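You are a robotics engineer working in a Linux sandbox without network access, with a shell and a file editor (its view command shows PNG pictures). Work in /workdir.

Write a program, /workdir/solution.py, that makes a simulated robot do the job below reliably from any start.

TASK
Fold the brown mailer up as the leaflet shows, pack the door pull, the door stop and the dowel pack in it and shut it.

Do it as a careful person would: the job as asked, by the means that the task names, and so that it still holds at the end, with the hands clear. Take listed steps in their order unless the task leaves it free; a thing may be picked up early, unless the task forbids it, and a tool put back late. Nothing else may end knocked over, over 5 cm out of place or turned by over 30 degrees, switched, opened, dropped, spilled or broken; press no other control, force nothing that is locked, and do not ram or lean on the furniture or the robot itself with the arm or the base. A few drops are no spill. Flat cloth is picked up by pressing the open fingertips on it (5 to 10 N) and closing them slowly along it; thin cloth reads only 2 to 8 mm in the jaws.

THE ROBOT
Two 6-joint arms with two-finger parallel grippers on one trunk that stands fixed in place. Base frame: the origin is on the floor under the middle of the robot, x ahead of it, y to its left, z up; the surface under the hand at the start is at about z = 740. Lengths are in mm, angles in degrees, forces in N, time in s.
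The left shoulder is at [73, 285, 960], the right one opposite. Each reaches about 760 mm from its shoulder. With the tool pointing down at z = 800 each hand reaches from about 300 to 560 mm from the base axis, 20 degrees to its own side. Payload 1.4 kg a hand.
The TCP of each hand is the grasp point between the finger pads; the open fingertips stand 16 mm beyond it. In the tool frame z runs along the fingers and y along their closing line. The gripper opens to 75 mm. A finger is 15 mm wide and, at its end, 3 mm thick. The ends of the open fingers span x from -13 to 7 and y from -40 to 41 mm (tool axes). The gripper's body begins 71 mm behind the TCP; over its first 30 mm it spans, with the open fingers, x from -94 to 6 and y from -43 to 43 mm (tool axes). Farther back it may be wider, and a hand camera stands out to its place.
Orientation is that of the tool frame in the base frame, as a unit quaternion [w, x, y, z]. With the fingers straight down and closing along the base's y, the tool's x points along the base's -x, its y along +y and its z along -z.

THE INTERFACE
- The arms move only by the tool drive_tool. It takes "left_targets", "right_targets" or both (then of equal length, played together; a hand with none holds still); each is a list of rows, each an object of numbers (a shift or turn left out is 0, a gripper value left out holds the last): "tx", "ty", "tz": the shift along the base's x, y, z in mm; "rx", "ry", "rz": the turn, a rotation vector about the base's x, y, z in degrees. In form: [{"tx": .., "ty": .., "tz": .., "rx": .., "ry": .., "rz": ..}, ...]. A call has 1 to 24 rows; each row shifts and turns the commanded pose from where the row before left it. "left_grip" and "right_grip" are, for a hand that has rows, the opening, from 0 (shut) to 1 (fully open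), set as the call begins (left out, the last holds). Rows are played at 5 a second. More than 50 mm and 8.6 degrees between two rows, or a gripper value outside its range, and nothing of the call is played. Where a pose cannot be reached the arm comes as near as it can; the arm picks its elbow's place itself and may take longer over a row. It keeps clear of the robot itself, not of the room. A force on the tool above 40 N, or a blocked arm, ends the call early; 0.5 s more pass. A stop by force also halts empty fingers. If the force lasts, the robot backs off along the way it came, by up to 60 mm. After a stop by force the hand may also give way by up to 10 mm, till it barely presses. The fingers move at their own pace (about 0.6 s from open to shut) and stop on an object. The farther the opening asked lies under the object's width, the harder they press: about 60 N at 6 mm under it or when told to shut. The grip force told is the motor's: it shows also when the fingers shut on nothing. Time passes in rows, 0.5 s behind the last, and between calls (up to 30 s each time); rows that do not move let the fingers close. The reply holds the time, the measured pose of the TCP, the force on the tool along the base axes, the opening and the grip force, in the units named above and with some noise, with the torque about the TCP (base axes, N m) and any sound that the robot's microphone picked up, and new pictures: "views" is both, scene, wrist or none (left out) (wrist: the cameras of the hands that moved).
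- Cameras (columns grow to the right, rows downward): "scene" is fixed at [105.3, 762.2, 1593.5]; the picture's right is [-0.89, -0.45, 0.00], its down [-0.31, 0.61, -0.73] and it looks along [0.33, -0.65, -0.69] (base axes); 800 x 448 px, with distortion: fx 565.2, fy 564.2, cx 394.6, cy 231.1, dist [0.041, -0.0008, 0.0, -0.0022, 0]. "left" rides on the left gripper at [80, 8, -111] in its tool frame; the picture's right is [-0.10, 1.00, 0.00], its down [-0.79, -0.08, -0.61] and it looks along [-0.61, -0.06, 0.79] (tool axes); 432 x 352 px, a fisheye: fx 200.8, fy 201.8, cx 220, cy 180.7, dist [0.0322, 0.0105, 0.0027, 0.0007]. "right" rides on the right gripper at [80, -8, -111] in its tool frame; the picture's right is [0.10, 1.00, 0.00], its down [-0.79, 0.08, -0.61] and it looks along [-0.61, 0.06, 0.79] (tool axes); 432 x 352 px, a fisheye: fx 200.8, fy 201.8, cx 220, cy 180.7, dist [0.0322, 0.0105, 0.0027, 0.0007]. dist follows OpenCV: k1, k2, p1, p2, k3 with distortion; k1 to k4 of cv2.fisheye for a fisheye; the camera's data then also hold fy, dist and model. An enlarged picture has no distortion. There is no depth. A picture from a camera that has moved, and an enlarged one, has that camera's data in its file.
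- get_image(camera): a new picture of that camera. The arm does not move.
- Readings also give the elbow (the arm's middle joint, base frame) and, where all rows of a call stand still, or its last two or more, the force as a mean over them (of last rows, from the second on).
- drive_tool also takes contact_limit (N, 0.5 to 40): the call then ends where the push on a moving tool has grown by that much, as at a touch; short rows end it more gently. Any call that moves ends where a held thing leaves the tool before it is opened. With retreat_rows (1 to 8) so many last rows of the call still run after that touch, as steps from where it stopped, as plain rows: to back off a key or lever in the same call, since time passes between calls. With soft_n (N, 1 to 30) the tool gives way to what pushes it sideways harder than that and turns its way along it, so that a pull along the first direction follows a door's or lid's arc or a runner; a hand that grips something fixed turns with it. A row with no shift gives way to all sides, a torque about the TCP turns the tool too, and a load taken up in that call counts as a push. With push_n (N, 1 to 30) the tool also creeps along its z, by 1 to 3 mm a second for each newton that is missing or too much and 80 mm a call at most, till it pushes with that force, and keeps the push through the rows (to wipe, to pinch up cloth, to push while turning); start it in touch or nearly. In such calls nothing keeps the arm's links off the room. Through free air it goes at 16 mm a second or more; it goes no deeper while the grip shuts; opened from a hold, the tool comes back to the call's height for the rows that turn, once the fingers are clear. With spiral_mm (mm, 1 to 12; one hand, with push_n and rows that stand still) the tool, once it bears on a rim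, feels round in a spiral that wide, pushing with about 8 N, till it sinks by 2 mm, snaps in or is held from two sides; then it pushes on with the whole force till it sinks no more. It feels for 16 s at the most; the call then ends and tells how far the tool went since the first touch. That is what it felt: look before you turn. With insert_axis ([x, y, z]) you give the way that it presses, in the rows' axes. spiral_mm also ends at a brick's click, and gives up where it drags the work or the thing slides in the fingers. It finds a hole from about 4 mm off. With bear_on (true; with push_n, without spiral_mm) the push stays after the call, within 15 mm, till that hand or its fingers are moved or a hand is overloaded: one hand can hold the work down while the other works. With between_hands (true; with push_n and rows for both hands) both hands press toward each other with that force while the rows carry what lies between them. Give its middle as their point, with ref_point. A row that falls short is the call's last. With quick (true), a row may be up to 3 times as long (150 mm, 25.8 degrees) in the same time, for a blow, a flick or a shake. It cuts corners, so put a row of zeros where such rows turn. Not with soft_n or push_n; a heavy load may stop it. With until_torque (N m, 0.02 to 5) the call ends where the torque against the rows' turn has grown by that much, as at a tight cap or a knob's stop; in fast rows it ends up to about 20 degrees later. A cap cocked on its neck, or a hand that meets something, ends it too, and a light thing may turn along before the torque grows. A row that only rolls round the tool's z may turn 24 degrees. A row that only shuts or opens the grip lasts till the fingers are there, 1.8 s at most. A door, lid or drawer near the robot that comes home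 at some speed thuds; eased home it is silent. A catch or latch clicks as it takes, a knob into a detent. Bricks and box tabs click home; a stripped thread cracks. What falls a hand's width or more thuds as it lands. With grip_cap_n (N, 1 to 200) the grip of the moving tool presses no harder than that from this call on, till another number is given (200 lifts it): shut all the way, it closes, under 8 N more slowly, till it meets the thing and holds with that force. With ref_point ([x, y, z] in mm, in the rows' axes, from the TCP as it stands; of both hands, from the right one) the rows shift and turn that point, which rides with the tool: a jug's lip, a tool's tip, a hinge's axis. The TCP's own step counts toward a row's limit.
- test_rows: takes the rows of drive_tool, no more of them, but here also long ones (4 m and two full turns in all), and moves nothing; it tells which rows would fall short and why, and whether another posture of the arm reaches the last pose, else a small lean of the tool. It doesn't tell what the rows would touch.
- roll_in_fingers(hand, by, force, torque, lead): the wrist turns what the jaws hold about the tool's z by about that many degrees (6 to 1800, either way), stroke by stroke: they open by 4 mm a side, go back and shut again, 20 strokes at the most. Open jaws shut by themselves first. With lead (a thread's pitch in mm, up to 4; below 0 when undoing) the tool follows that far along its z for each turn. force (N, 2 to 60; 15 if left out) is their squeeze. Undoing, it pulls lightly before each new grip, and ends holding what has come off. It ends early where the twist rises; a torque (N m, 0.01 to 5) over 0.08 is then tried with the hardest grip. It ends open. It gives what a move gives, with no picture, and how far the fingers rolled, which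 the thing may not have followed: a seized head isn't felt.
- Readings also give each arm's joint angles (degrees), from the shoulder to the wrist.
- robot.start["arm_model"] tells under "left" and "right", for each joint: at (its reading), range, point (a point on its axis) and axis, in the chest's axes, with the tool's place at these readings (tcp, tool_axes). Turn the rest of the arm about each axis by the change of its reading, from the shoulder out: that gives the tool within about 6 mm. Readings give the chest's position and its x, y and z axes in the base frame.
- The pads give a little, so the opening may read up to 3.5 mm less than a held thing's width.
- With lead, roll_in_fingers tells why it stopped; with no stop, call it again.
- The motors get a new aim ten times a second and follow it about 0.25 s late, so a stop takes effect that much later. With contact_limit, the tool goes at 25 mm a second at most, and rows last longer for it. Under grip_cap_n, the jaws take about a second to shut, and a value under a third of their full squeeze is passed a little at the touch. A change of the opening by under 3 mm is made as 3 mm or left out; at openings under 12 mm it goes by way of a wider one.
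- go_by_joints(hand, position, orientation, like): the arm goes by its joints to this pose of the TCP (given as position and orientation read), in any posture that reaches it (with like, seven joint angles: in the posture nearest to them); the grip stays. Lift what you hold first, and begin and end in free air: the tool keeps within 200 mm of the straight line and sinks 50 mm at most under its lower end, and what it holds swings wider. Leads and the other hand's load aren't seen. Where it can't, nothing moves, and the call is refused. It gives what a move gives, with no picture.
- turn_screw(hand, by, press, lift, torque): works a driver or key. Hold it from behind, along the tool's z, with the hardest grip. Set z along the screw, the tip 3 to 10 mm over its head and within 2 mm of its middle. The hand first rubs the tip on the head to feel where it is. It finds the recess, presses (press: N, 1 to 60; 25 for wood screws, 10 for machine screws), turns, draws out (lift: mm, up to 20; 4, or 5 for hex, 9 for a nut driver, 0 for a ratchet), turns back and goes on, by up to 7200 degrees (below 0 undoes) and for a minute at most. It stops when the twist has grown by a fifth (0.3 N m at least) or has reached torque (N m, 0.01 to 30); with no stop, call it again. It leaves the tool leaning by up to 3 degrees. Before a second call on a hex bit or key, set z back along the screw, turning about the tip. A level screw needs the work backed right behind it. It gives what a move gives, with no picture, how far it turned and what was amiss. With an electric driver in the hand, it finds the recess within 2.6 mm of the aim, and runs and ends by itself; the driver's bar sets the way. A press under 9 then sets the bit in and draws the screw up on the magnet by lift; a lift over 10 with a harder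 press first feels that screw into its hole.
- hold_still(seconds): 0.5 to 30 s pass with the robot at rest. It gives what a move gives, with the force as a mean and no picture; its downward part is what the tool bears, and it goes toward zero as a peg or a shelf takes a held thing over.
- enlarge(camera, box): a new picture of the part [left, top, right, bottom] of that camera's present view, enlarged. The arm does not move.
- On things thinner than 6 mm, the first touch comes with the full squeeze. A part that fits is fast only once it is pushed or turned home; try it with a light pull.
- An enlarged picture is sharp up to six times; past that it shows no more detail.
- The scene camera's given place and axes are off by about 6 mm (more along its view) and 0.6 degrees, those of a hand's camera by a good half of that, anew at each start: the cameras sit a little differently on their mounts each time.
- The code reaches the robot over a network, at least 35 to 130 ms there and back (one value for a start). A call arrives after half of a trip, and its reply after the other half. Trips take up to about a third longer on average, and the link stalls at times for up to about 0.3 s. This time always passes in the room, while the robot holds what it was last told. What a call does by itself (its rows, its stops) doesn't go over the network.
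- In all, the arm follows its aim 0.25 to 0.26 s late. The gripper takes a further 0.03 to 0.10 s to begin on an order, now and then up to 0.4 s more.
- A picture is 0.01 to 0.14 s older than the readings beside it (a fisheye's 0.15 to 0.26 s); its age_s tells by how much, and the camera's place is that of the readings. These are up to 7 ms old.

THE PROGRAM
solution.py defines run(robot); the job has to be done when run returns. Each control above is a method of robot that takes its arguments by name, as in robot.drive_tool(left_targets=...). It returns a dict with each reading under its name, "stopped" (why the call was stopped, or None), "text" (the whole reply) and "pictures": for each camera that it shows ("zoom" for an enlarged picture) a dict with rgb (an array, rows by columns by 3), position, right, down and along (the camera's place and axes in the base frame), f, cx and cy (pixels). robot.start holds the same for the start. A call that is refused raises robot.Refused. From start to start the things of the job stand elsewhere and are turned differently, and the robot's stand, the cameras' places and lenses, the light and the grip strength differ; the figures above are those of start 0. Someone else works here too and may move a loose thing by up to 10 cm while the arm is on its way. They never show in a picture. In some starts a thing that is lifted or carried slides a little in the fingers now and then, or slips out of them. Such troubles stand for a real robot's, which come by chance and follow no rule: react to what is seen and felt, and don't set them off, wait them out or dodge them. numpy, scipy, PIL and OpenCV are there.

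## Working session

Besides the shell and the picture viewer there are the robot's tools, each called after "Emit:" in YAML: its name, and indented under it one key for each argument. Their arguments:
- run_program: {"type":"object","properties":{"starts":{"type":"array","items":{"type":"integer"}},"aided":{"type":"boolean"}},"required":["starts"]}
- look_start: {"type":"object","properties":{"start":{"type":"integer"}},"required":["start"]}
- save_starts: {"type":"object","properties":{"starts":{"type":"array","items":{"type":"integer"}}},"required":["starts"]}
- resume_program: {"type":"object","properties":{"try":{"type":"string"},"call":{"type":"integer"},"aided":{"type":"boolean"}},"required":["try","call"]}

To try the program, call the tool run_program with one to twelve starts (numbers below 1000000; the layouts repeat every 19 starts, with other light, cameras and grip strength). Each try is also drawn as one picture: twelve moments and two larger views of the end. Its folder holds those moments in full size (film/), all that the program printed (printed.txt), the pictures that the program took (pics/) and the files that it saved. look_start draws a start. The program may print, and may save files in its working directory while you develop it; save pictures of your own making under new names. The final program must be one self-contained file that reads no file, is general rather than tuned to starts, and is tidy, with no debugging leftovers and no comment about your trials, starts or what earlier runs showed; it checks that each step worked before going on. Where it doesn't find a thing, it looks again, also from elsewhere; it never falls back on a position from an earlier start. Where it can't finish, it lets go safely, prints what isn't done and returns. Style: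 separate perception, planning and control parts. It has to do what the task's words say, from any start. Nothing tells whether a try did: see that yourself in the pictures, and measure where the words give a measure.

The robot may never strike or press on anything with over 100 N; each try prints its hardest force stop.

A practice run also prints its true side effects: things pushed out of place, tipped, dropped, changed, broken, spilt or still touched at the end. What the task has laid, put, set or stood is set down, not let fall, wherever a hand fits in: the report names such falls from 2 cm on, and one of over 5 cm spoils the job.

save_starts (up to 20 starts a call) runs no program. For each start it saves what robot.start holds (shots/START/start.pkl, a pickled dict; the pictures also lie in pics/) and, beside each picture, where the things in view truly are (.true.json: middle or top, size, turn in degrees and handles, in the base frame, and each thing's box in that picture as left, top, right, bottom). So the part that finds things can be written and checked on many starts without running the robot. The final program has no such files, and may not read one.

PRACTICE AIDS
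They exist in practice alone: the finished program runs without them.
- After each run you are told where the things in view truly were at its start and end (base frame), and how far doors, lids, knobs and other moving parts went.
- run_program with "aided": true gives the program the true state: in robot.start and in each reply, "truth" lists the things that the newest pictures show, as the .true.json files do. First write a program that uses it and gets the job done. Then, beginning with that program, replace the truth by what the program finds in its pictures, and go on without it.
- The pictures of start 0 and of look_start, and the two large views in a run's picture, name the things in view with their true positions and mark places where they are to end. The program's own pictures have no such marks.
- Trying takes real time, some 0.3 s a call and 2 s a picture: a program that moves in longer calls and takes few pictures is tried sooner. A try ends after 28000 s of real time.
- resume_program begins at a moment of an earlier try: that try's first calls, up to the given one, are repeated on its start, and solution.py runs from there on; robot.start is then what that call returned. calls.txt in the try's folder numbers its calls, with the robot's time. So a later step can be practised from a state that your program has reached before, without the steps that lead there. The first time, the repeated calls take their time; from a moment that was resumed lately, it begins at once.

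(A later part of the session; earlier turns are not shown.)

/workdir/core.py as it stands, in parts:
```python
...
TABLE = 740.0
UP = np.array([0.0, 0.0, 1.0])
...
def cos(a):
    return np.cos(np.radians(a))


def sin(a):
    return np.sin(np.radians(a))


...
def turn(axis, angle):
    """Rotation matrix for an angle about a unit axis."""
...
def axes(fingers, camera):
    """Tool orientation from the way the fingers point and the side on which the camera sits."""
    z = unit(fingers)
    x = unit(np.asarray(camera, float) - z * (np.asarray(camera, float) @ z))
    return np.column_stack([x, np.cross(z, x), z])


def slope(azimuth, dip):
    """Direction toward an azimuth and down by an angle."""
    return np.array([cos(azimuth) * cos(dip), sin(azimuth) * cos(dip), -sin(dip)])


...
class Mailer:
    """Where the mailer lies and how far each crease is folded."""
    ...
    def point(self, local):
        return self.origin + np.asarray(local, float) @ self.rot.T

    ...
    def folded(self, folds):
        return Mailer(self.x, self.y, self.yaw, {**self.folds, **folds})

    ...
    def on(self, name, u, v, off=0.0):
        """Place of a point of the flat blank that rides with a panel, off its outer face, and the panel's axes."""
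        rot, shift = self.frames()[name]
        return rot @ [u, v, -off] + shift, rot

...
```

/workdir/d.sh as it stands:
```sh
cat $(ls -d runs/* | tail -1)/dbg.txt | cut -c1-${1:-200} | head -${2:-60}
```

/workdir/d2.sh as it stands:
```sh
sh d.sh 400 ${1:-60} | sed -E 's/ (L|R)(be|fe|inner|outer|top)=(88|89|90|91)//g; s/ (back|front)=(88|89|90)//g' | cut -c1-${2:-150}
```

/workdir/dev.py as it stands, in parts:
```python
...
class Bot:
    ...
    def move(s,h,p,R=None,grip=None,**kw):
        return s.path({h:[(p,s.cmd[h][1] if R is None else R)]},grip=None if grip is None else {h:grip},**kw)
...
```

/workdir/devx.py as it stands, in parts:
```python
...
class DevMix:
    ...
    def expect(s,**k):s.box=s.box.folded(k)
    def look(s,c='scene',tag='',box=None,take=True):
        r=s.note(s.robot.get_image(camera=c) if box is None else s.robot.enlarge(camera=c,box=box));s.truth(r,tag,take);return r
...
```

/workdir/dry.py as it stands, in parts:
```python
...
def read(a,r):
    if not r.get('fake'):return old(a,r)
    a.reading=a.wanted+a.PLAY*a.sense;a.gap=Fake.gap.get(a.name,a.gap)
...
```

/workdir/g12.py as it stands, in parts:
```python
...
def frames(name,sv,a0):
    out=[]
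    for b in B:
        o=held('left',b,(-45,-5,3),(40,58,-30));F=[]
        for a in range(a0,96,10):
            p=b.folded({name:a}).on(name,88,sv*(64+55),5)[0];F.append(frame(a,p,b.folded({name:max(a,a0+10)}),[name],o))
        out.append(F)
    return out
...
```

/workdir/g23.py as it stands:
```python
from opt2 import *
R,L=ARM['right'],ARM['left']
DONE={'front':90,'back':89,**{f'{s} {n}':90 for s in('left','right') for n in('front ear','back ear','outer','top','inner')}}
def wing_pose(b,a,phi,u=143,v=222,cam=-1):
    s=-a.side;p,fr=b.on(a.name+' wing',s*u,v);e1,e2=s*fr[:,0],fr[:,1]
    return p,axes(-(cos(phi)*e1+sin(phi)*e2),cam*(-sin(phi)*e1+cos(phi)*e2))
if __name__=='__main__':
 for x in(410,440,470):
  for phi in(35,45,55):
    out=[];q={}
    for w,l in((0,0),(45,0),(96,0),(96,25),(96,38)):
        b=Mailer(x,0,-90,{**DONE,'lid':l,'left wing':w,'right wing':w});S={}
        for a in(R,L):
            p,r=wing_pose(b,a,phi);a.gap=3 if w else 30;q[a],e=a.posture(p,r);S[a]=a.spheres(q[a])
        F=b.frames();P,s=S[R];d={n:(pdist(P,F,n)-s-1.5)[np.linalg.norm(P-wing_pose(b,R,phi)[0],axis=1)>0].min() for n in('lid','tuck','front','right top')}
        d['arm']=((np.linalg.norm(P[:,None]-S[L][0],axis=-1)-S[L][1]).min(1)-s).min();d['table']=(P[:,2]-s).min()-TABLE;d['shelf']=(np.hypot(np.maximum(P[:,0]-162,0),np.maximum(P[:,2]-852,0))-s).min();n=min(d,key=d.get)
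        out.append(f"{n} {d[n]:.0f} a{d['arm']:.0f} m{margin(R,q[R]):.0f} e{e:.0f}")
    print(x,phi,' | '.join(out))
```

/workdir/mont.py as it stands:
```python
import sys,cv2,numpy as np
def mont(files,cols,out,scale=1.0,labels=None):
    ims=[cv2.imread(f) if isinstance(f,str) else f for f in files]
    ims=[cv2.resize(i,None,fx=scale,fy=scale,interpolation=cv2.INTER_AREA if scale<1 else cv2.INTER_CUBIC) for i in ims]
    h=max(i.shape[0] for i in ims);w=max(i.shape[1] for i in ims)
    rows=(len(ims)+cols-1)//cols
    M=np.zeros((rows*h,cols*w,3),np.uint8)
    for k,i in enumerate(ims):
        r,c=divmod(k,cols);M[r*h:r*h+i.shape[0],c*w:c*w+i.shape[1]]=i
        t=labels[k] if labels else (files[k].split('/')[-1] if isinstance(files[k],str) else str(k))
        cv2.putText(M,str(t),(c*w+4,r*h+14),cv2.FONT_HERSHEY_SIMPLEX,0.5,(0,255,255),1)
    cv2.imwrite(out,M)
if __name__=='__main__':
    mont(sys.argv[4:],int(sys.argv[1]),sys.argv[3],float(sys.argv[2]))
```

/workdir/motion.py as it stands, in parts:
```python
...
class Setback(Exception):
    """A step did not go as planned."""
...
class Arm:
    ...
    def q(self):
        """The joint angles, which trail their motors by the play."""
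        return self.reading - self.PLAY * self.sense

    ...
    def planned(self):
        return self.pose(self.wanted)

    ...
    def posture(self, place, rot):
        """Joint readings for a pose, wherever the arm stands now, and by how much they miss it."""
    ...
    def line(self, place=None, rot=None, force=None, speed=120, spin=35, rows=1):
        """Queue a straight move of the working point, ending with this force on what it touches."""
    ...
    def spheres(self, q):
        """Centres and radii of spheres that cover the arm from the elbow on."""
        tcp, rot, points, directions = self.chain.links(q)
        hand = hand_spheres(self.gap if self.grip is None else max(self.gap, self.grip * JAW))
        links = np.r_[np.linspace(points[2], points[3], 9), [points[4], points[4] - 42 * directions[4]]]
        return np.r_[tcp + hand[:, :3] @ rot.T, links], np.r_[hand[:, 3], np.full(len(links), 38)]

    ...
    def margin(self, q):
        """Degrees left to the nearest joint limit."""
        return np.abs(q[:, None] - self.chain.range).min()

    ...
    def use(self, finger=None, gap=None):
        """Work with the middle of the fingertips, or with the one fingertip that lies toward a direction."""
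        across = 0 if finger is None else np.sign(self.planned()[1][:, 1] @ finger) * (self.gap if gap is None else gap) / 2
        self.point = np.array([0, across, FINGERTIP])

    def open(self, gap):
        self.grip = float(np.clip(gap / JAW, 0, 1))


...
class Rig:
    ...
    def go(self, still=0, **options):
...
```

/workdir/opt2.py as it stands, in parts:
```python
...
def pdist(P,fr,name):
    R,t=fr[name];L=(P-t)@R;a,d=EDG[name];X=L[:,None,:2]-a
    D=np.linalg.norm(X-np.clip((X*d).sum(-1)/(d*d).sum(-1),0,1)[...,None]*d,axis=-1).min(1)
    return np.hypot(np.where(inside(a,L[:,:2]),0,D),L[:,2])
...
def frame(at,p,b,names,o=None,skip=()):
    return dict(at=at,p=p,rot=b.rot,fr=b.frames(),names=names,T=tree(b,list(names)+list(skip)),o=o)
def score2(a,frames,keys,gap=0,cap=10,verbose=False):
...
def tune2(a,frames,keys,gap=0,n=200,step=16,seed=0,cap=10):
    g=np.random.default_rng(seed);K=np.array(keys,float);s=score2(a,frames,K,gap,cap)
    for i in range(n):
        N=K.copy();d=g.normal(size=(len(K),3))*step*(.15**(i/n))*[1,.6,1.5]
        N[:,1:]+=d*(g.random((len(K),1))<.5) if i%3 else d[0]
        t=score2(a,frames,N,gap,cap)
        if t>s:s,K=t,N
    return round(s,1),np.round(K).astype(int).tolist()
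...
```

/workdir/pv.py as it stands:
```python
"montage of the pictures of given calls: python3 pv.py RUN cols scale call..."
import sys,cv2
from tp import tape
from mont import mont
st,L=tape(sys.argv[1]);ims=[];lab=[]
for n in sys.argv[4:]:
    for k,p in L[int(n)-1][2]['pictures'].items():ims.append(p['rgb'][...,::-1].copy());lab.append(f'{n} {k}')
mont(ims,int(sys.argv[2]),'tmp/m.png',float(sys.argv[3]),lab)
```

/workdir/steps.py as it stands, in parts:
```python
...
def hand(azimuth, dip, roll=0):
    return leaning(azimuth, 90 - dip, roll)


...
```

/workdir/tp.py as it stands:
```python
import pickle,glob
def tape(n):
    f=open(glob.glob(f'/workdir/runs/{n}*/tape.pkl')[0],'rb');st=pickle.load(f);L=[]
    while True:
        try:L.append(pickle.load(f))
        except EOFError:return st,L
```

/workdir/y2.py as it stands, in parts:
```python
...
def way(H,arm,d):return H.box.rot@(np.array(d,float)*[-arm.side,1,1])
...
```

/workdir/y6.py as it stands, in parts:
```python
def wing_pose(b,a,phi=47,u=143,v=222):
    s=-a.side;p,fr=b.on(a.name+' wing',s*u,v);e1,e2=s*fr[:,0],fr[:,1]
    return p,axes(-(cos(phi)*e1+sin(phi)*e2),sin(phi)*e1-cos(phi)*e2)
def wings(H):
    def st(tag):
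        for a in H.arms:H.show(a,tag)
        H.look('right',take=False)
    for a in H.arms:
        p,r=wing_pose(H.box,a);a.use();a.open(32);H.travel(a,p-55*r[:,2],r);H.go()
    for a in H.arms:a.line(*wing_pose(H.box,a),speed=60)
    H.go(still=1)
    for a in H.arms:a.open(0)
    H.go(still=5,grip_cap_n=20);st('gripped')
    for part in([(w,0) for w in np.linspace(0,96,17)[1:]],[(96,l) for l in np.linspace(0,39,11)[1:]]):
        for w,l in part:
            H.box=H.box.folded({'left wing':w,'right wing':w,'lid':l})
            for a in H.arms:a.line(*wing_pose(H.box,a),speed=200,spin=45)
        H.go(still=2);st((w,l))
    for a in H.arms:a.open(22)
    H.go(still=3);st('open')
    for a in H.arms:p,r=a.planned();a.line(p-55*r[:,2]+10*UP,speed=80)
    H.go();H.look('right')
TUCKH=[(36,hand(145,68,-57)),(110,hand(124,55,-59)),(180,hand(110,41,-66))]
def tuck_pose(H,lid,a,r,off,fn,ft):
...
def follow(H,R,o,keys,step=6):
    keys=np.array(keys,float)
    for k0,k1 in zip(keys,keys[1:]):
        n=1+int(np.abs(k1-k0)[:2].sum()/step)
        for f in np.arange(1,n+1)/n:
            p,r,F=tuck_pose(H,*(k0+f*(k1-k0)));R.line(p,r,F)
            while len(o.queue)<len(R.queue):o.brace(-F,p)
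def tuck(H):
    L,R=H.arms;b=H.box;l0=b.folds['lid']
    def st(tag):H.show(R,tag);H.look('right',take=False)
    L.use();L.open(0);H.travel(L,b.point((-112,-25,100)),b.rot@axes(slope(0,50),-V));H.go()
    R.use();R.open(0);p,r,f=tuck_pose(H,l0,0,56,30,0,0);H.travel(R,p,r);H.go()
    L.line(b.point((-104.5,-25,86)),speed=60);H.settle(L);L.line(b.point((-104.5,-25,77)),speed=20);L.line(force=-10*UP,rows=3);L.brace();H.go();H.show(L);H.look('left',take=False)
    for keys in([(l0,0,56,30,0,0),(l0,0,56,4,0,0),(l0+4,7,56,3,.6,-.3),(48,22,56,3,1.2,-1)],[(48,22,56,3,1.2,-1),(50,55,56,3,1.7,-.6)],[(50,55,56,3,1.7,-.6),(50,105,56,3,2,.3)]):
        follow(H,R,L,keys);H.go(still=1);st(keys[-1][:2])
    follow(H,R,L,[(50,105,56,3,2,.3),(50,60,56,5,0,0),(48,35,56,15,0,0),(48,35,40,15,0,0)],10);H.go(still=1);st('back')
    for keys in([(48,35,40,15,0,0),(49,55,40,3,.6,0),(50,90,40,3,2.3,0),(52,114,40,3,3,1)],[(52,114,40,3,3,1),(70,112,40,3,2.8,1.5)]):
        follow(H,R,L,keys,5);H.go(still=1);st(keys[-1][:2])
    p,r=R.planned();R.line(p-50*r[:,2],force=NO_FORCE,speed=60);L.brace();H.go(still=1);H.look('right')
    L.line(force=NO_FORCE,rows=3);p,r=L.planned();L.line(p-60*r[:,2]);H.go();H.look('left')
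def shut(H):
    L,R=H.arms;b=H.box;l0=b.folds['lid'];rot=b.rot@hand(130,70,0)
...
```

View /workdir/tmp/m.png

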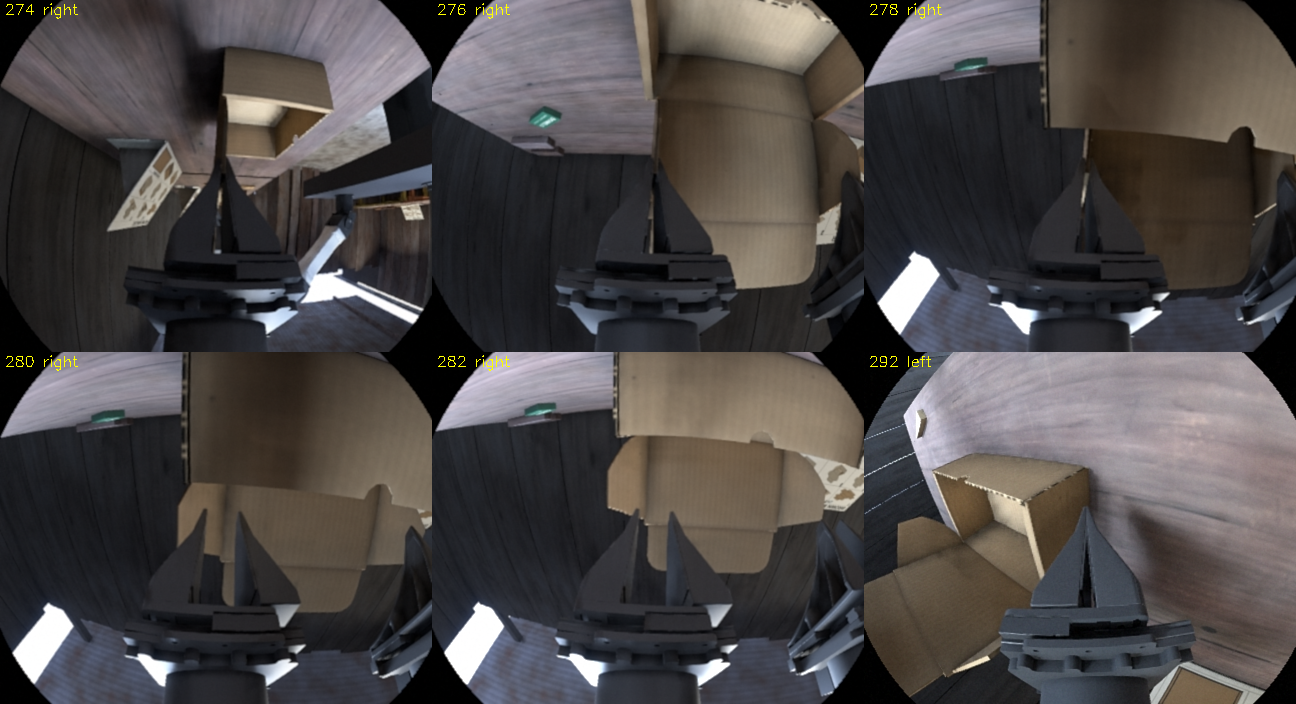

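```bash
cd /workdir; cat > g25.py <<'E'
from g23 import *
def tuck_grip(b,a,dl,cam,u=74,r=47):
    s=-a.side;p,fr=b.on('tuck',s*u,261.4+r);e1,e2=s*fr[:,0],fr[:,1]
    return p,axes(-(cos(dl)*e1+sin(dl)*e2),cam*(sin(dl)*e1-cos(dl)*e2))
def clear(a,p,r,b,gap,names,o=None):
    a.gap=gap;q,e=a.posture(p,r);P,s=a.spheres(q);F=b.frames();d={n:(pdist(P,F,n)-s-1.5).min() for n in names}
    d['table']=(P[:,2]-s).min()-TABLE;d['shelf']=(np.hypot(np.maximum(P[:,0]-162,0),np.maximum(P[:,2]-852,0))-s).min();n=min(d,key=d.get)
    return f"{n} {d[n]:.0f} m{margin(a,q):.0f} e{e:.0f}"+('' if o is None else f" a{((np.linalg.norm(P[:,None]-o[0],axis=-1)-o[1]).min(1)-s).min():.0f}"),(P,s)
if __name__=='__main__':
  b0=Mailer(440,0,-90,{**DONE,'left wing':89,'right wing':89,'lid':39})
  ow=clear(L,*wing_pose(b0,L,47),b0,3,['lid'])[1]
  b1=b0.folded({'lid':50,'tuck':70});rot=np.diag([-1,1,1])@hand(122,54,-59)@np.diag([1,-1,1]);of=clear(L,b1.on('tuck',-30,303,3)[0],b1.rot@rot,b1,0,['lid'])[1]
  for cam in(1,-1):
   for dl in(30,45,60):
    print(cam,dl,' | '.join(clear(R,*tuck_grip(b,R,dl,cam),b,g,['lid','right wing','front','right top'],o)[0] for b,g,o in((b0,30,ow),(b0.folded({'lid':50,'tuck':35}),3,None),(b1,25,of),(b0.folded({'lid':50,'tuck':85}),3,None))))
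E
python3 g25.py
```

```text
1 30 lid 44 m19 e0 a132 | lid 1 m0 e51 | lid 5 m0 e96 a64 | table 28 m0 e119
1 45 lid 45 m23 e0 a128 | lid 6 m0 e56 | lid -5 m0 e124 a20 | lid 11 m0 e158
1 60 lid 47 m30 e0 a104 | lid 30 m0 e32 | lid 25 m0 e129 a-4 | lid 17 m0 e176
-1 30 lid 40 m16 e0 a132 | lid 34 m0 e12 | right wing 12 m0 e66 a72 | right wing 7 m0 e83
-1 45 lid 44 m15 e0 a131 | lid 21 m0 e30 | lid 12 m0 e97 a63 | lid 0 m0 e123
-1 60 lid 46 m11 e0 a130 | lid -0 m0 e54 | lid 0 m0 e123 a56 | lid 10 m0 e158
```

```bash
cd /workdir && cat > g26.py <<'E'
from g25 import *
print(R.chain.range.T)
for x,y,yaw in((440,0,-90),(440,60,-90),(440,40,-110)):
 b0=Mailer(x,y,yaw,{**DONE,'left wing':89,'right wing':89,'lid':39})
 for cam in(1,-1):
  for dl in(20,45,75):
    o=[]
    for l,t in((39,0),(45,35),(45,70)):
        b=b0.folded({'lid':l,'tuck':t});q,e=R.posture(*tuck_grip(b,R,dl,cam));o.append(f'{np.round(q[2:]).astype(int)} e{e:.0f}')
    print(y,yaw,cam,dl,*o)
E
python3 g26.py
```

```text
[[-148.  -88.    2.  -88.    2. -118.]
 [ 173.  118.  158.   88.  178.  118.]]
0 -90 1 20 [141 -19  31 -68] e0 [158 -88  32 -86] e25 [ 157  -88   28 -118] e62
0 -90 1 45 [135   1  65 -66] e0 [158 -67  88 -82] e48 [ 158  -88   79 -106] e107
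0 -90 1 75 [118  22 103 -55] e0 [157 -72 134 -77] e0 [147 -88 143 -88] e103
0 -90 -1 20 [134 -24  25 103] e0 [147 -85  28  93] e0 [143 -88  24  63] e36
0 -90 -1 45 [137  -6  54 103] e0 [158 -88  57  93] e21 [156 -88  52  67] e83
0 -90 -1 75 [130  16  94 113] e0 [158 -57 121 102] e43 [158 -88 124  85] e117
60 -90 1 20 [138 -29  40 -59] e0 [158 -88  51 -84] e6 [ 152  -88   42 -118] e60
60 -90 1 45 [129  -3  73 -60] e0 [158 -84  96 -81] e7 [ 154  -88   94 -104] e95
60 -90 1 75 [107  25 108 -50] e0 [144 -63 139 -75] e0 [135 -88 146 -93] e91
60 -90 -1 20 [133 -37  33 115] e0 [144 -85  39  96] e0 [139 -88  35  65] e35
60 -90 -1 45 [134 -11  62 111] e0 [158 -88  75  96] e1 [151 -88  66  69] e80
60 -90 -1 75 [123  16  99 118] e7 [158 -76 127 101] e3 [153 -88 132  85] e105
40 -110 1 20 [150 -40  71 -45] e0 [158 -88  94 -79] e21 [ 158  -88   90 -111] e72
40 -110 1 45 [132  -4  99 -41] e0 [152 -77 131 -75] e0 [ 144  -88  136 -100] e83
40 -110 1 75 [ 97  38 121 -26] e0 [124 -26 163 -50] e0 [123 -88 167 -98] e80
40 -110 -1 20 [149 -43  54 118] e34 [158 -88  69  97] e15 [155 -88  65  64] e52
40 -110 -1 45 [144 -14  80 118] e39 [158 -88 116 102] e22 [158 -88 113  72] e86
40 -110 -1 75 [128  14 106 118] e75 [149 -53 159 118] e6 [144 -88 169  91] e89
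```

```bash
cd /workdir && python3 - <<'E'
t=open('y6.py').read()
t=t.replace("""    for a in H.arms:a.open(22)
    H.go(still=3);st('open')
    for a in H.arms:p,r=a.planned();a.line(p-55*r[:,2]+10*UP,speed=80)
    H.go();H.look('right')
""","""    for w,l in((94,41),(92,43),(88,43),(85,43)):
        H.box=H.box.folded({'left wing':w,'right wing':w,'lid':l})
        for a in H.arms:a.line(*wing_pose(H.box,a),rows=2)
    H.go(still=20);st('pressed')
    for a in H.arms[::-1]:
        a.open(22);H.go(still=3);st('open');p,r=a.planned();a.line(p-55*r[:,2]+10*UP,speed=80);H.go();H.look('right')
    if H.box.folds['lid']<22 and 'DRY' not in globals():raise Setback('popped')
""")
open('y6.py','w').write(t)
E
sh b.sh y1.py y2.py y3.py y4.py y5.py y6.py 072_start13:278 && python3 dry.py
```

```text
   IK miss left 2.5 [418.6  73.3 846.5] [ 50.8  37.5 148.6 -88.  139.1   4.9]
   IK miss right 4.9 [ 406.9 -117.3  846.5] [ 50.1  35.6 152.8 -88.  144.7   6.5]
   IK miss left 2.5 [418.8  74.7 846.8] [ 50.2  37.  149.4 -88.  137.1   3.5]
   IK miss left 5.0 [418.8  76.5 846.5] [ 49.5  36.4 150.1 -88.  135.1   2. ]
   IK miss right 4.0 [ 407.  -118.5  847. ] [ 49.5  35.  153.6 -88.  142.8   5. ]
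   IK miss right 7.8 [ 406.7 -120.5  846.5] [ 48.8  34.4 154.3 -88.  140.8   3.5]
   IK miss left 3.3 [419.2  77.3 847.1] [ 49.   36.  150.6 -88.  133.6   0.9]
   IK miss left 6.5 [419.1  78.9 846.6] [ 48.4  35.6 151.1 -88.  132.   -0.2]
   IK miss right 4.9 [ 407.  -121.   847.4] [ 48.3  33.9 154.9 -88.  139.3   2.4]
   IK miss right 9.7 [ 406.7 -122.9  846.6] [ 47.7  33.4 155.4 -88.  137.8   1.2]
   IK miss right 6.2 [ 380.2 -120.8  857.5] [ 53.1  29.  158.  -84.2 143.9   3.2]
   IK miss right 12.6 [ 366.5 -120.6  861.7] [ 56.2  25.7 158.  -78.6 147.9   5.3]
  File "/workdir/solution.py", line 1162, in run
    H=part5(robot);H.look('right');wings(H);tuck(H);shut(H)
                                   ~~~~~^^^
  File "/workdir/solution.py", line 1127, in wings
    a.open(22);H.go(still=3);st('open');p,r=a.planned();a.line(p-55*r[:,2]+10*UP,speed=80);H.go();H.look('right')
                                                        ~~~~~~^^^^^^^^^^^^^^^^^^^^^^^^^^^^
  File "/workdir/solution.py", line 336, in line
    raise Setback(f'the {self.name} arm cannot reach there')
Setback: the right arm cannot reach there
```

```bash
cd /workdir && sed -i 's/((94,41),(92,43),(88,43),(85,43))/((94,40),(92,40),(88,40),(85,40))/; s/a.line(p-55\*r\[:,2\]+10\*UP,speed=80);H.go();H.look(.right.)$/a.line(p-40*r[:,2]+18*UP,speed=80);H.go();H.look("right")/' y6.py && sh b.sh y1.py y2.py y3.py y4.py y5.py y6.py 072_start13:278 && python3 dry.py
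```

```text
   IK miss right 8.6 [ 382.1 -123.   866.9] [ 52.   23.8 158.  -78.  142.3   4. ]
   IK miss right 14.4 [ 368.9 -123.   874.7] [ 54.9  18.3 158.  -69.8 145.9   6.4]
   IK miss left 2.1 [381.5  83.6 874.7] [ 53.7  22.1 158.  -78.5 136.9   2.6]
   TRAVEL left lack 0.0 ends 31.5 0.3
   TRAVEL right lack 14.0 ends 26.5 15.5
  File "/workdir/solution.py", line 1162, in run
    H=part5(robot);H.look('right');wings(H);tuck(H);shut(H)
                                            ~~~~^^^
  File "/workdir/solution.py", line 1144, in tuck
    R.use();R.open(0);p,r,f=tuck_pose(H,l0,0,56,30,0,0);H.travel(R,p,r);H.go()
                                                        ~~~~~~~~^^^^^^^
  File "/workdir/solution.py", line 474, in travel
    raise Setback(f'the {arm.name} arm finds no free way')
Setback: the right arm finds no free way
```

```bash
cd /workdir && sed -i 's/a.line(p-40\*r\[:,2\]+18\*UP,speed=80);H.go();H.look("right")/a.line(p-27*r[:,2]+8*UP,speed=80);a.line(p-30*r[:,2]+30*UP+way(H,a,(70,0,0)),turn(H.box.rot@U,-12)@r,speed=80);H.go();H.look("right")/' y6.py && sh b.sh y1.py y2.py y3.py y4.py y5.py y6.py 072_start13:278 && python3 dry.py
```

```text
   IK miss right 8.6 [ 381.7 -123.   863. ] [ 52.1  25.5 158.  -79.8 142.4   3.9]
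   IK miss right 8.5 [ 383.6 -133.   867. ] [ 49.9  17.9 158.  -67.7 140.7   6.9]
   IK miss right 14.5 [ 381.3 -147.9  871.6] [ 47.2  10.  158.  -55.6 137.8   9.3]
   IK miss right 18.3 [ 379.  -162.9  876.2] [ 44.    2.5 158.  -45.1 133.9  10.5]
  File "/workdir/solution.py", line 1162, in run
    H=part5(robot);H.look('right');wings(H);tuck(H);shut(H)
                                   ~~~~~^^^
  File "/workdir/solution.py", line 1127, in wings
    a.open(22);H.go(still=3);st('open');p,r=a.planned();a.line(p-27*r[:,2]+8*UP,speed=80);a.line(p-30*r[:,2]+30*UP+way(H,a,(70,0,0)),turn(H.box.rot@U,-12)@r,speed=80);H.go();H.look("right")
                                                                                          ~~~~~~^^^^^^^^^^^^^^^^^^^^^^^^^^^^^^^^^^^^^^^^^^^^^^^^^^^^^^^^^^^^^^^^^^^^^^
  File "/workdir/solution.py", line 336, in line
    raise Setback(f'the {self.name} arm cannot reach there')
Setback: the right arm cannot reach there
```

```bash
cd /workdir && python3 - <<'E'
t=open('y6.py').read()
t=t.replace("""    for w,l in((94,40),(92,40),(88,40),(85,40)):
        H.box=H.box.folded({'left wing':w,'right wing':w,'lid':l})
""","""    for w,l in((95,40),(94,41),(93,42),(92,42),(88,42),(85,42)):
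        b=H.box;H.box=Mailer(b.x+9,b.y+3,b.yaw+.5,{**b.folds,'left wing':w,'right wing':w,'lid':l})
""")
open('y6.py','w').write(t)
E
sh b.sh y1.py y2.py y3.py y4.py y5.py y6.py 072_start13:278 && python3 dry.py
```

```text
   TRAVEL left lack 1.7 ends 63.2 0.9
```

Emit:
resume_program:
  try: "072_start13"
  call: 278
  aided: true

```text
start 13: the program crashed; ended at 707 s after 34 calls; force stops 0; side effects: none; picture: runs/073_start13/film.png
truly, at the start (base frame, mm): brown mailer middle [391.0, -43.0, 741.0], turned -131.0 degrees; door pull middle [493.0, 400.0, 748.0], turned -93.0 degrees; brown mailer inside top [394.0, -46.0, 743.0], turned -131.0 degrees; door stop middle [296.0, -409.0, 748.0], turned -58.0 degrees; dowel pack middle [652.0, -384.0, 748.0], turned -60.0 degrees; brown mailer front wall middle [315.0, 23.0, 741.0], turned to 0.0 degrees (shut 90.0, open 0.0); brown mailer right front ear middle [228.0, -78.0, 741.0], turned to -0.0 degrees (shut 90.0, open 0.0); brown mailer right wall top middle [268.0, -182.0, 741.0], turned to 0.0 degrees (shut 90.0, open 0.0); brown mailer right outer wall middle [295.0, -152.0, 741.0], turned to 0.0 degrees (shut 90.0, open 0.0); brown mailer right inner wall middle [242.0, -211.0, 741.0], turned to 0.0 degrees (shut 90.0, open 0.0); brown mailer left front ear middle [405.0, 123.0, 741.0], turned to -0.0 degrees (shut 90.0, open 0.0); brown mailer right back ear middle [377.0, -209.0, 741.0], turned to 0.0 degrees (shut 90.0, open 0.0); brown mailer left outer wall middle [486.0, 66.0, 741.0], turned to 0.0 degrees (shut 90.0, open 0.0); brown mailer back wall middle [466.0, -109.0, 741.0], turned to -0.0 degrees (shut 90.0, open 0.0); brown mailer right lid wing middle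 [458.0, -268.0, 741.0], turned to 0.0 degrees (shut 90.0, open 0.0); brown mailer left wall top middle [513.0, 96.0, 741.0], turned to 0.0 degrees (shut 90.0, open 0.0)
truly, at the end (base frame, mm): brown mailer middle [493.0, -1.0, 741.0], turned -93.0 degrees; door pull middle [493.0, 400.0, 748.0], turned -93.0 degrees; brown mailer inside top [497.0, -1.0, 743.0], turned -93.0 degrees; door stop middle [296.0, -409.0, 748.0], turned -58.0 degrees; dowel pack middle [652.0, -384.0, 748.0], turned -60.0 degrees; brown mailer left lid wing middle [521.0, 110.0, 867.0], turned to 55.5 degrees (shut 90.0, open 0.0); brown mailer left wall top middle [498.0, 104.0, 814.0], turned to 90.5 degrees (shut 90.0, open 0.0); brown mailer front wall middle [429.0, 2.0, 778.0], turned to 90.0 degrees (shut 90.0, open 0.0); brown mailer left outer wall middle [498.0, 107.0, 778.0], turned to 89.6 degrees (shut 90.0, open 0.0); brown mailer left inner wall middle [498.0, 100.0, 778.0], turned to 89.0 degrees (shut 90.0, open 0.0); brown mailer right front ear middle [454.0, -104.0, 777.0], turned to 89.6 degrees (shut 90.0, open 0.0); brown mailer right wall top middle [489.0, -106.0, 814.0], turned to 90.7 degrees (shut 90.0, open 0.0); brown mailer lid middle [537.0, -3.0, 874.0], turned to 17.1 degrees (shut 90.0, open 0.0); brown mailer right lid wing middle [510.0, -114.0, 867.0], turned to 57.0 degrees (shut 90.0, open 0.0); brown mailer right inner wall middle [489.0, -102.0, 778.0], turned to 88.8 degrees (shut 90.0, open 0.0); brown mailer right outer wall middle [488.0, -109.0, 778.0], turned to 89.6 degrees (shut 90.0, open 0.0)
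truly, parts that move: brown mailer front wall turns from 90 (shut) to 0 (open) degrees: 0 at the start, 0 to 90 on the way, 90 at the end; brown mailer right front ear turns from 90 (shut) to 0 (open) degrees: -0 at the start, -0 to 89.6 on the way, 89.6 at the end; brown mailer right wall top turns from 90 (shut) to 0 (open) degrees: 0 at the start, 0 to 90.7 on the way, 90.7 at the end; brown mailer right outer wall turns from 90 (shut) to 0 (open) degrees: 0 at the start, 0 to 89.6 on the way, 89.6 at the end; brown mailer right inner wall turns from 90 (shut) to 0 (open) degrees: 0 at the start, 0 to 88.8 on the way, 88.8 at the end; brown mailer left front ear turns from 90 (shut) to 0 (open) degrees: -0 at the start, -0 to -0 on the way, -0 at the end; brown mailer right back ear turns from 90 (shut) to 0 (open) degrees: 0 at the start, 0 to 0 on the way, 0 at the end; brown mailer left outer wall turns from 90 (shut) to 0 (open) degrees: 0 at the start, 0 to 89.8 on the way, 89.6 at the end
Traceback (most recent call last):
  File "solution.py", line 1187, in run
    def run(robot): _run(Tape(robot))
                    ~~~~^^^^^^^^^^^^^
  File "solution.py", line 1162, in run
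    H=part5(robot);H.look('right');wings(H);tuck(H);shut(H)
                                                    ~~~~^^^
  File "solution.py", line 1156, in shut
    H.travel(R,on(l0,40),rot);R.line(on(l0,4),speed=60)
    ~~~~~~~~^^^^^^^^^^^^^^^^^
  File "solution.py", line 444, in travel
    raise Setback(f'the {arm.name} arm cannot reach there')
<run_path>.Setback: the right arm cannot reach there
```

```bash
cd /workdir && sh d2.sh 32; python3 pv.py 073 3 1 $(grep TRUTH runs/073*/dbg.txt | sed -n 2,7p | sed 's/\[\([0-9]*\)\].*/\1/')
```

```text
--- live after call 278
[278]  TRUTH 442 -23 z742 yaw -91.5 tilt 0 back=91 Lwing=93 lid=38 Rwing=98
[280] pressed l tip [-104.6  -22.   107.6] err [-3.5  3.6 -0.6] [ 0.2 -0.9  1.6] F [0.3 0.1 0.3] gap 2.8
[280] pressed r tip [ 95.2 -23.3 111.4] err [-5.9  2.3  3.2] [0.9 1.6 0.2] F [-0.6 -2.5  0.8] gap 2.6
[281]  TRUTH 500 2 z745 yaw -89.5 tilt 1 Lwing=88 lid=40 Rwing=88
[282] open l tip [-102.3  -21.4  108.9] err [-1.2  4.1  0.7] [ 0.5 -0.7  0.8] F [-0.5 -0.3  2.4] gap 2.5
[282] open r tip [ 96.9 -23.3 108. ] err [-4.2  2.3 -0.2] [0.3 0.  0.4] F [ 0.8 -0.4  1.8] gap 21.6
[283]  TRUTH 498 -2 z745 yaw -92.5 tilt 2 Lwing=88 lid=40 Rwing=88
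[285]  TRUTH 498 -2 z745 yaw -92.5 tilt 2 Lwing=88 lid=39 Rwing=88
[286] open l tip [-96.9 -29.7 109.2] err [-0.5  4.4  1. ] [ 0.6 -0.1  0.2] F [ 0.5 -1.3  2.5] gap 22.6
[286] open r tip [176.2 -54.4 141.5] err [-2.2 -0.1  0.3] [0.5 0.3 0.2] F [-1.   1.7 -0.9] gap 21.6
[287]  TRUTH 494 -3 z741 yaw -93.5 tilt 0 Lwing=80 lid=19 Rwing=80
[289]  TRUTH 494 -3 z741 yaw -93.5 tilt 0 Lwing=80 Rwing=80
   TRAVEL left lack 0.0 ends 56.6 -1.7
[295]  l tip [-106.9  -23.4   73.7] err [-2.4  1.6 -3.3] [0.  0.4 0.2] F [ 0.1  1.8 11.1] gap 0.0
[296]  TRUTH 494 -3 z741 yaw -93.5 tilt 0 back=91 Lwing=80 lid=19 Rwing=80
[297] (48, 22) r tip [ 12.6 -79.2 173.8] err [ 2.6 -1.4 -7.7] [-1.2 -1.4  0.1] F [-2.  3.  0.] gap 0.0
[298]  TRUTH 494 -3 z741 yaw -93.5 tilt 0 back=91 Lwing=80 lid=19 Rwing=80
[299] (50, 55) r tip [ 12.7 -85.  137.3] err [ 2.7 -0.6 -7.4] [-0.7 -1.3  0. ] F [-0.8 -0.   2.1] gap 0.0
[300]  TRUTH 494 -3 z741 yaw -93.5 tilt 0 back=91 Lwing=80 lid=19 Rwing=80
[301] (50, 105) r tip [ 12.1 -56.4 100.8] err [ 2.1  0.  -5.7] [-0.4 -1.  -0.2] F [-0.4  0.4  1.1] gap 0.0
[302]  TRUTH 494 -3 z741 yaw -93.5 tilt 0 Lwing=80 lid=19 Rwing=80
[303] back r tip [  9.  -64.3 174. ] err [-1.  -0.2 -5.1] [-0.4  0.   0.2] F [ 3.7 -3.3 -0.8] gap 0.0
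[304]  TRUTH 494 -3 z741 yaw -93.5 tilt 0 back=91 Lwing=80 lid=19 Rwing=80
[305] (52, 114) r tip [ 13.6 -40.6 110. ] err [ 3.6  4.6 -4.3] [-0.1 -0.6 -0.6] F [-0.4  1.1  1.7] gap 0.0
[306]  TRUTH 493 -3 z742 yaw -93.5 tilt 0 Lwing=72 lid=17 Rwing=57
[307] (70, 112) r tip [ 13.3 -47.5  76. ] err [ 3.3  6.1 -2.4] [ 0.4 -0.5 -0.6] F [-0.7  0.4  1.1] gap 0.0
[308]  TRUTH 493 -3 z741 yaw -93.5 tilt 0 back=91 Lwing=72 lid=17 Rwing=57
[310]  TRUTH 493 -3 z741 yaw -93.5 tilt 0 back=91 Lwing=72 lid=17 Rwing=57
[312]  TRUTH 492 -3 z741 yaw -93.5 tilt 0 Lwing=56 lid=17 Rwing=57
   IK miss travel right 28.5 [561.1  -7.3 926.7] [30.8 66.6 12.  75.  88.2 -9.6]
```

View /workdir/tmp/m.png

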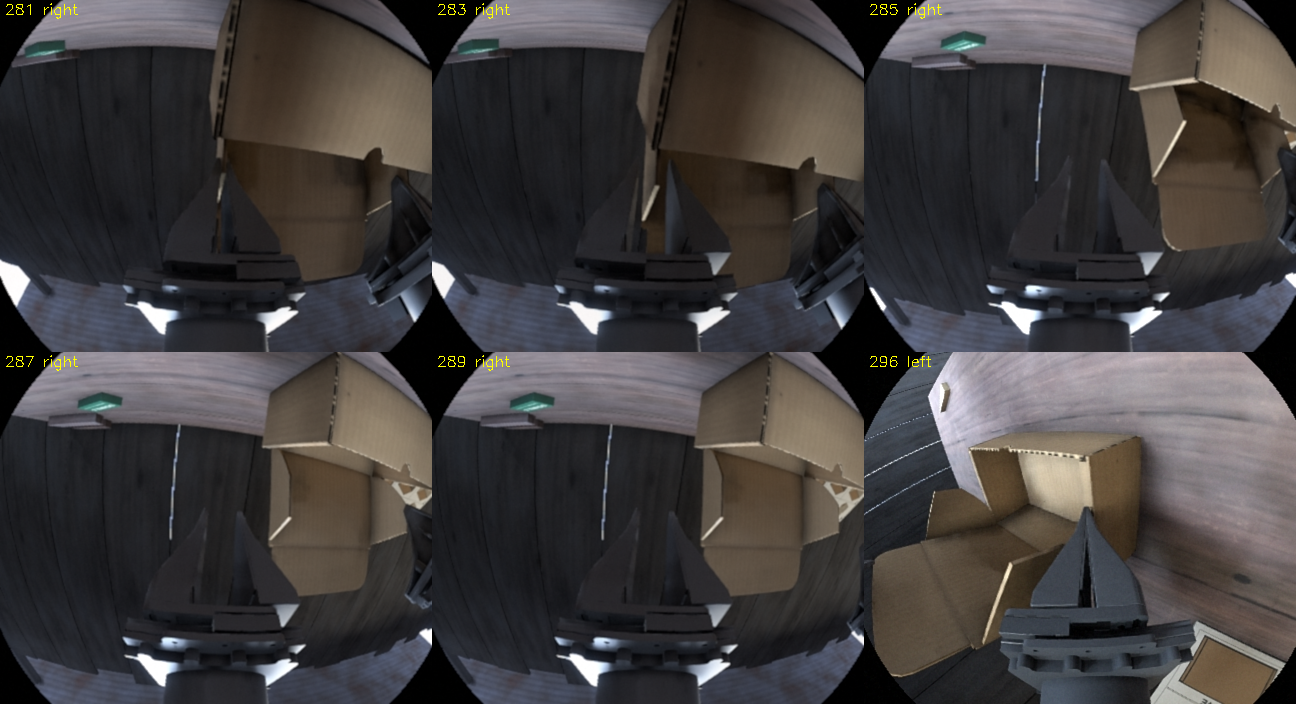

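```bash
cd /workdir && cat > g27.py <<'E'
from g25 import *
for u,v in((143,222),(147,218)):
 for phi in(48,54,60):
    out=[]
    for x,w,l in((440,0,0),(480,96,0),(500,94,50),(520,94,52),(455,87,32)):
        b=Mailer(x,0,-90,{**DONE,'lid':l,'left wing':w,'right wing':w})
        o=clear(L,*wing_pose(b,L,phi,u,v),b,22,['lid'])[1]
        out.append(clear(R,*wing_pose(b,R,phi,u,v),b,22 if l==32 else 3,['lid','tuck','front','right top'],o)[0])
    print(u,phi,' | '.join(out))
b0=Mailer(455,0,-90,{**DONE,'left wing':89,'right wing':89})
L.gap=0;rot=b0.rot@axes(slope(0,50),-V);q,e=L.posture(b0.point((-104,-25,76)),rot);o=L.spheres(q)
FF=[]
for l,a,r in((17,0,56),(28,0,56),(42,8,56),(52,20,58),(52,60,58),(52,100,58),(54,113,40),(69,110,40)):
    b=b0.folded({'lid':l,'tuck':a});p,fr=b.on('tuck',10,261.4+r,4);F=frame(l+a,p,b,['tuck','front','lid','right wing'],o);F['n']=fr[:,2];FF.append(F)
for k in([(17,185,50,-57),(60,140,65,-57),(110,124,55,-59),(180,110,41,-66)],[(17,185,40,0),(60,150,60,0),(110,124,55,-30),(180,110,41,-60)]):
    s,K=tune2(R,[FF],k,n=220,cap=12);print(s,K);score2(R,[FF],K,verbose=True)
E
python3 g27.py
```

```text
143 48 tuck 29 m23 e0 a244 | tuck 22 m63 e0 a44 | table -6 m0 e18 a81 | table -11 m0 e22 a81 | tuck 24 m11 e0 a107
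143 54 tuck 20 m21 e0 a224 | tuck 12 m53 e0 a47 | table -6 m1 e0 a95 | table -12 m0 e3 a94 | tuck 14 m15 e0 a97
143 60 tuck 10 m18 e0 a202 | tuck 2 m44 e0 a51 | tuck 3 m16 e0 a89 | table 1 m12 e0 a94 | tuck 5 m20 e0 a89
147 48 tuck 32 m23 e0 a252 | tuck 26 m62 e0 a43 | table -10 m0 e19 a79 | table -16 m0 e23 a78 | tuck 28 m10 e0 a107
147 54 tuck 23 m21 e0 a232 | tuck 16 m54 e0 a46 | table -11 m0 e0 a94 | table -16 m0 e4 a93 | tuck 18 m14 e0 a97
147 60 tuck 13 m19 e0 a210 | tuck 4 m45 e0 a49 | table 4 m15 e0 a89 | table -5 m11 e0 a93 | tuck 9 m19 e0 a89
13.0 [[17, 148, 62, -12], [60, 119, 69, -16], [110, 116, 65, -38], [180, 105, 31, -45]]
   17 [ 33.7  38.4  49.4  66.4  78.9 -33.7] slack 9 tuck 36 miss 0.0 marg 22
   28 [ 37.   31.   63.6  60.   83.7 -25.1] slack 10 tuck 36 miss 0.0 marg 28
   50 [42.3 26.1 76.7 54.8 92.2 -8.9] slack 15 tuck 36 miss 0.0 marg 33
   72 [46.5 23.2 88.2 47.7 96.8 -4.3] slack 20 tuck 36 miss 0.0 marg 40
   112 [ 49.4  22.  100.9  33.2 100.2 -16.7] slack 24 tuck 36 miss 0.0 marg 55
   152 [ 52.4  21.  120.6  -1.4 113.7 -18.1] slack 18 tuck 47 miss 0.0 marg 37
   167 [ 52.5  21.4 124.1 -12.  118.1 -20.6] slack 13 tuck 47 miss 0.0 marg 34
   179 [ 55.2  27.3 130.9 -29.5 123.3 -21.2] slack 9 tuck 47 miss 0.0 marg 27
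13.1 [[17, 148, 63, -7], [60, 126, 68, -55], [110, 120, 66, -55], [180, 103, 38, -66]]
   17 [ 33.5  40.9  44.7  69.5  79.1 -29.1] slack 9 tuck 36 miss 0.0 marg 18
   28 [ 37.4  31.9  62.1  61.9  83.1 -32.8] slack 10 tuck 36 miss 0.0 marg 26
   50 [ 44.6  23.7  81.1  52.8  90.9 -40.6] slack 14 tuck 36 miss 0.0 marg 35
   72 [ 49.4  20.1  94.1  44.   95.6 -41.2] slack 19 tuck 36 miss 0.0 marg 44
   112 [ 50.5  21.5 102.3  33.   98.8 -36.1] slack 24 tuck 36 miss 0.0 marg 55
   152 [ 53.3  22.9 116.7   5.6 112.3 -35.3] slack 19 tuck 47 miss 0.0 marg 41
   167 [ 53.4  23.4 118.4  -1.5 116.9 -36.7] slack 14 tuck 47 miss 0.0 marg 40
   179 [ 55.9  28.2 124.4 -15.3 122.2 -36. ] slack 10 tuck 47 miss 0.0 marg 34
```

```bash
cd /workdir && python3 - <<'E'
t=open('y6.py').read()
i=t.index("    for w,l in((95,40)");j=t.index("TUCKH=")
t=t[:i]+"""    def move(dx,w,l,rows):
        b=H.box;H.box=Mailer(b.x+dx,b.y+dx/2,b.yaw+abs(dx)/12,{**b.folds,'left wing':w,'right wing':w,'lid':l})
        for a in H.arms:a.line(*wing_pose(H.box,a),rows=rows)
    move(30,92,42,6);H.go(still=30);st('peak');move(-5,88,36,3);move(-5,84,29,4);H.go(still=3);st('eased')
    for a in H.arms:a.open(22)
    H.go(still=3);st('open')
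    for a in H.arms:p,r=a.planned();a.line(p-27*r[:,2]+5*UP,speed=80);a.line(p-30*r[:,2]+30*UP+way(H,a,(70,0,0)),turn(H.box.rot@U,-12)@r,speed=80)
    H.go();H.look('right');H.look('scene')
"""+t[j:]
t=t.replace("TUCKH=[(36,hand(145,68,-57)),(110,hand(124,55,-59)),(180,hand(110,41,-66))]","TUCKH=[(17,hand(148,62,-10)),(60,hand(124,68,-45)),(110,hand(120,66,-52)),(180,hand(104,36,-62))]")
i=t.index("    for keys in([(l0,0,56,30");j=t.index("    for keys in([(48,35,40,15")
t=t[:i]+"""    for keys in([(l0,0,56,30,0,0),(l0,0,56,4,0,0),(l0+6,4,56,3,.3,0),(42,10,56,3,.6,0)],[(42,10,56,3,.6,0),(50,25,56,3,1.2,-1)],[(50,25,56,3,1.2,-1),(51,55,56,3,1.7,-1)],[(51,55,56,3,1.7,-1),(50,105,56,3,2,.3)]):
        follow(H,R,L,keys);H.go(still=1);st(keys[-1][:2])
    follow(H,R,L,[(50,105,56,3,2,.3),(46,70,56,4,0,0),(34,45,56,4,0,0),(30,35,56,15,0,0),(30,35,40,15,0,0)],10);H.go(still=1);st('back')
"""+t[j:]
t=t.replace("[(48,35,40,15,0,0),(49,55,40,3,.6,0)","[(30,35,40,15,0,0),(32,45,40,3,0,0),(46,60,40,3,.8,0)")
t=t.replace("H.look('right',take=False)\n    L.use()","H.look('right',take=False);H.look('left',take=False)\n    L.use()")
t=t.replace("H.go();H.look('left')\ndef shut","H.go();H.look('left');H.look('scene')\n    if 'DRY' in globals():H.expect(lid=68,tuck=100)\ndef shut")
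open('y6.py','w').write(t)
E
sh b.sh y1.py y2.py y3.py y4.py y5.py y6.py 072_start13:278 && python3 dry.py
```

```text
   TRAVEL left lack 0.0 ends 66.0 -2.0
```

Emit:
resume_program:
  try: "072_start13"
  call: 278
  aided: true

```text
start 13: the program ran to its end; ended at 724 s after 53 calls; force stops 0; side effects: none; picture: runs/074_start13/film.png
truly, at the start (base frame, mm): brown mailer middle [391.0, -43.0, 741.0], turned -131.0 degrees; door pull middle [493.0, 400.0, 748.0], turned -93.0 degrees; brown mailer inside top [394.0, -46.0, 743.0], turned -131.0 degrees; door stop middle [296.0, -409.0, 748.0], turned -58.0 degrees; dowel pack middle [652.0, -384.0, 748.0], turned -60.0 degrees; brown mailer front wall middle [315.0, 23.0, 741.0], turned to 0.0 degrees (shut 90.0, open 0.0); brown mailer right front ear middle [228.0, -78.0, 741.0], turned to -0.0 degrees (shut 90.0, open 0.0); brown mailer right wall top middle [268.0, -182.0, 741.0], turned to 0.0 degrees (shut 90.0, open 0.0); brown mailer right outer wall middle [295.0, -152.0, 741.0], turned to 0.0 degrees (shut 90.0, open 0.0); brown mailer right inner wall middle [242.0, -211.0, 741.0], turned to 0.0 degrees (shut 90.0, open 0.0); brown mailer left front ear middle [405.0, 123.0, 741.0], turned to -0.0 degrees (shut 90.0, open 0.0); brown mailer right back ear middle [377.0, -209.0, 741.0], turned to 0.0 degrees (shut 90.0, open 0.0); brown mailer left outer wall middle [486.0, 66.0, 741.0], turned to 0.0 degrees (shut 90.0, open 0.0); brown mailer back wall middle [466.0, -109.0, 741.0], turned to -0.0 degrees (shut 90.0, open 0.0); brown mailer right lid wing middle [458.0, -268.0, 741.0], turned to 0.0 degrees (shut 90.0, open 0.0); brown mailer left wall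 top middle [513.0, 96.0, 741.0], turned to 0.0 degrees (shut 90.0, open 0.0)
truly, at the end (base frame, mm): brown mailer middle [287.0, 52.0, 741.0], turned -136.0 degrees; door pull middle [493.0, 400.0, 748.0], turned -93.0 degrees; brown mailer inside top [290.0, 49.0, 743.0], turned -136.0 degrees; door stop middle [296.0, -409.0, 748.0], turned -58.0 degrees; dowel pack middle [652.0, -384.0, 748.0], turned -60.0 degrees; brown mailer lid middle [297.0, 41.0, 854.0], turned to 49.2 degrees (shut 90.0, open 0.0); brown mailer left lid wing middle [354.0, 122.0, 834.0], turned to 88.4 degrees (shut 90.0, open 0.0); brown mailer left wall top middle [362.0, 125.0, 814.0], turned to 91.0 degrees (shut 90.0, open 0.0); brown mailer tuck flap middle [246.0, 94.0, 915.0], turned to 1.0 degrees (shut 90.0, open 0.0); brown mailer back wall middle [331.0, 6.0, 778.0], turned to 91.0 degrees (shut 90.0, open 0.0); brown mailer left outer wall middle [364.0, 128.0, 778.0], turned to 89.6 degrees (shut 90.0, open 0.0); brown mailer right lid wing middle [215.0, -14.0, 834.0], turned to 88.4 degrees (shut 90.0, open 0.0); brown mailer right wall top middle [211.0, -22.0, 814.0], turned to 91.1 degrees (shut 90.0, open 0.0); brown mailer right inner wall middle [214.0, -19.0, 778.0], turned to 88.3 degrees (shut 90.0, open 0.0); brown mailer right outer wall middle [209.0, -24.0, 778.0], turned to 89.6 degrees (shut 90.0, open 0.0); brown mailer front wall middle [242.0, 98.0, 778.0], turned to 90.0 degrees (shut 90.0, open 0.0)
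truly, parts that move: brown mailer front wall turns from 90 (shut) to 0 (open) degrees: 0 at the start, 0 to 90 on the way, 90 at the end; brown mailer right front ear turns from 90 (shut) to 0 (open) degrees: -0 at the start, -0 to 89.6 on the way, 89.6 at the end; brown mailer right wall top turns from 90 (shut) to 0 (open) degrees: 0 at the start, 0 to 91.1 on the way, 91.1 at the end; brown mailer right outer wall turns from 90 (shut) to 0 (open) degrees: 0 at the start, 0 to 89.6 on the way, 89.6 at the end; brown mailer right inner wall turns from 90 (shut) to 0 (open) degrees: 0 at the start, 0 to 88.8 on the way, 88.3 at the end; brown mailer left front ear turns from 90 (shut) to 0 (open) degrees: -0 at the start, -0 to 89.6 on the way, 89.6 at the end; brown mailer right back ear turns from 90 (shut) to 0 (open) degrees: 0 at the start, 0 to 0 on the way, 0 at the end; brown mailer left outer wall turns from 90 (shut) to 0 (open) degrees: 0 at the start, 0 to 89.6 on the way, 89.6 at the end
```

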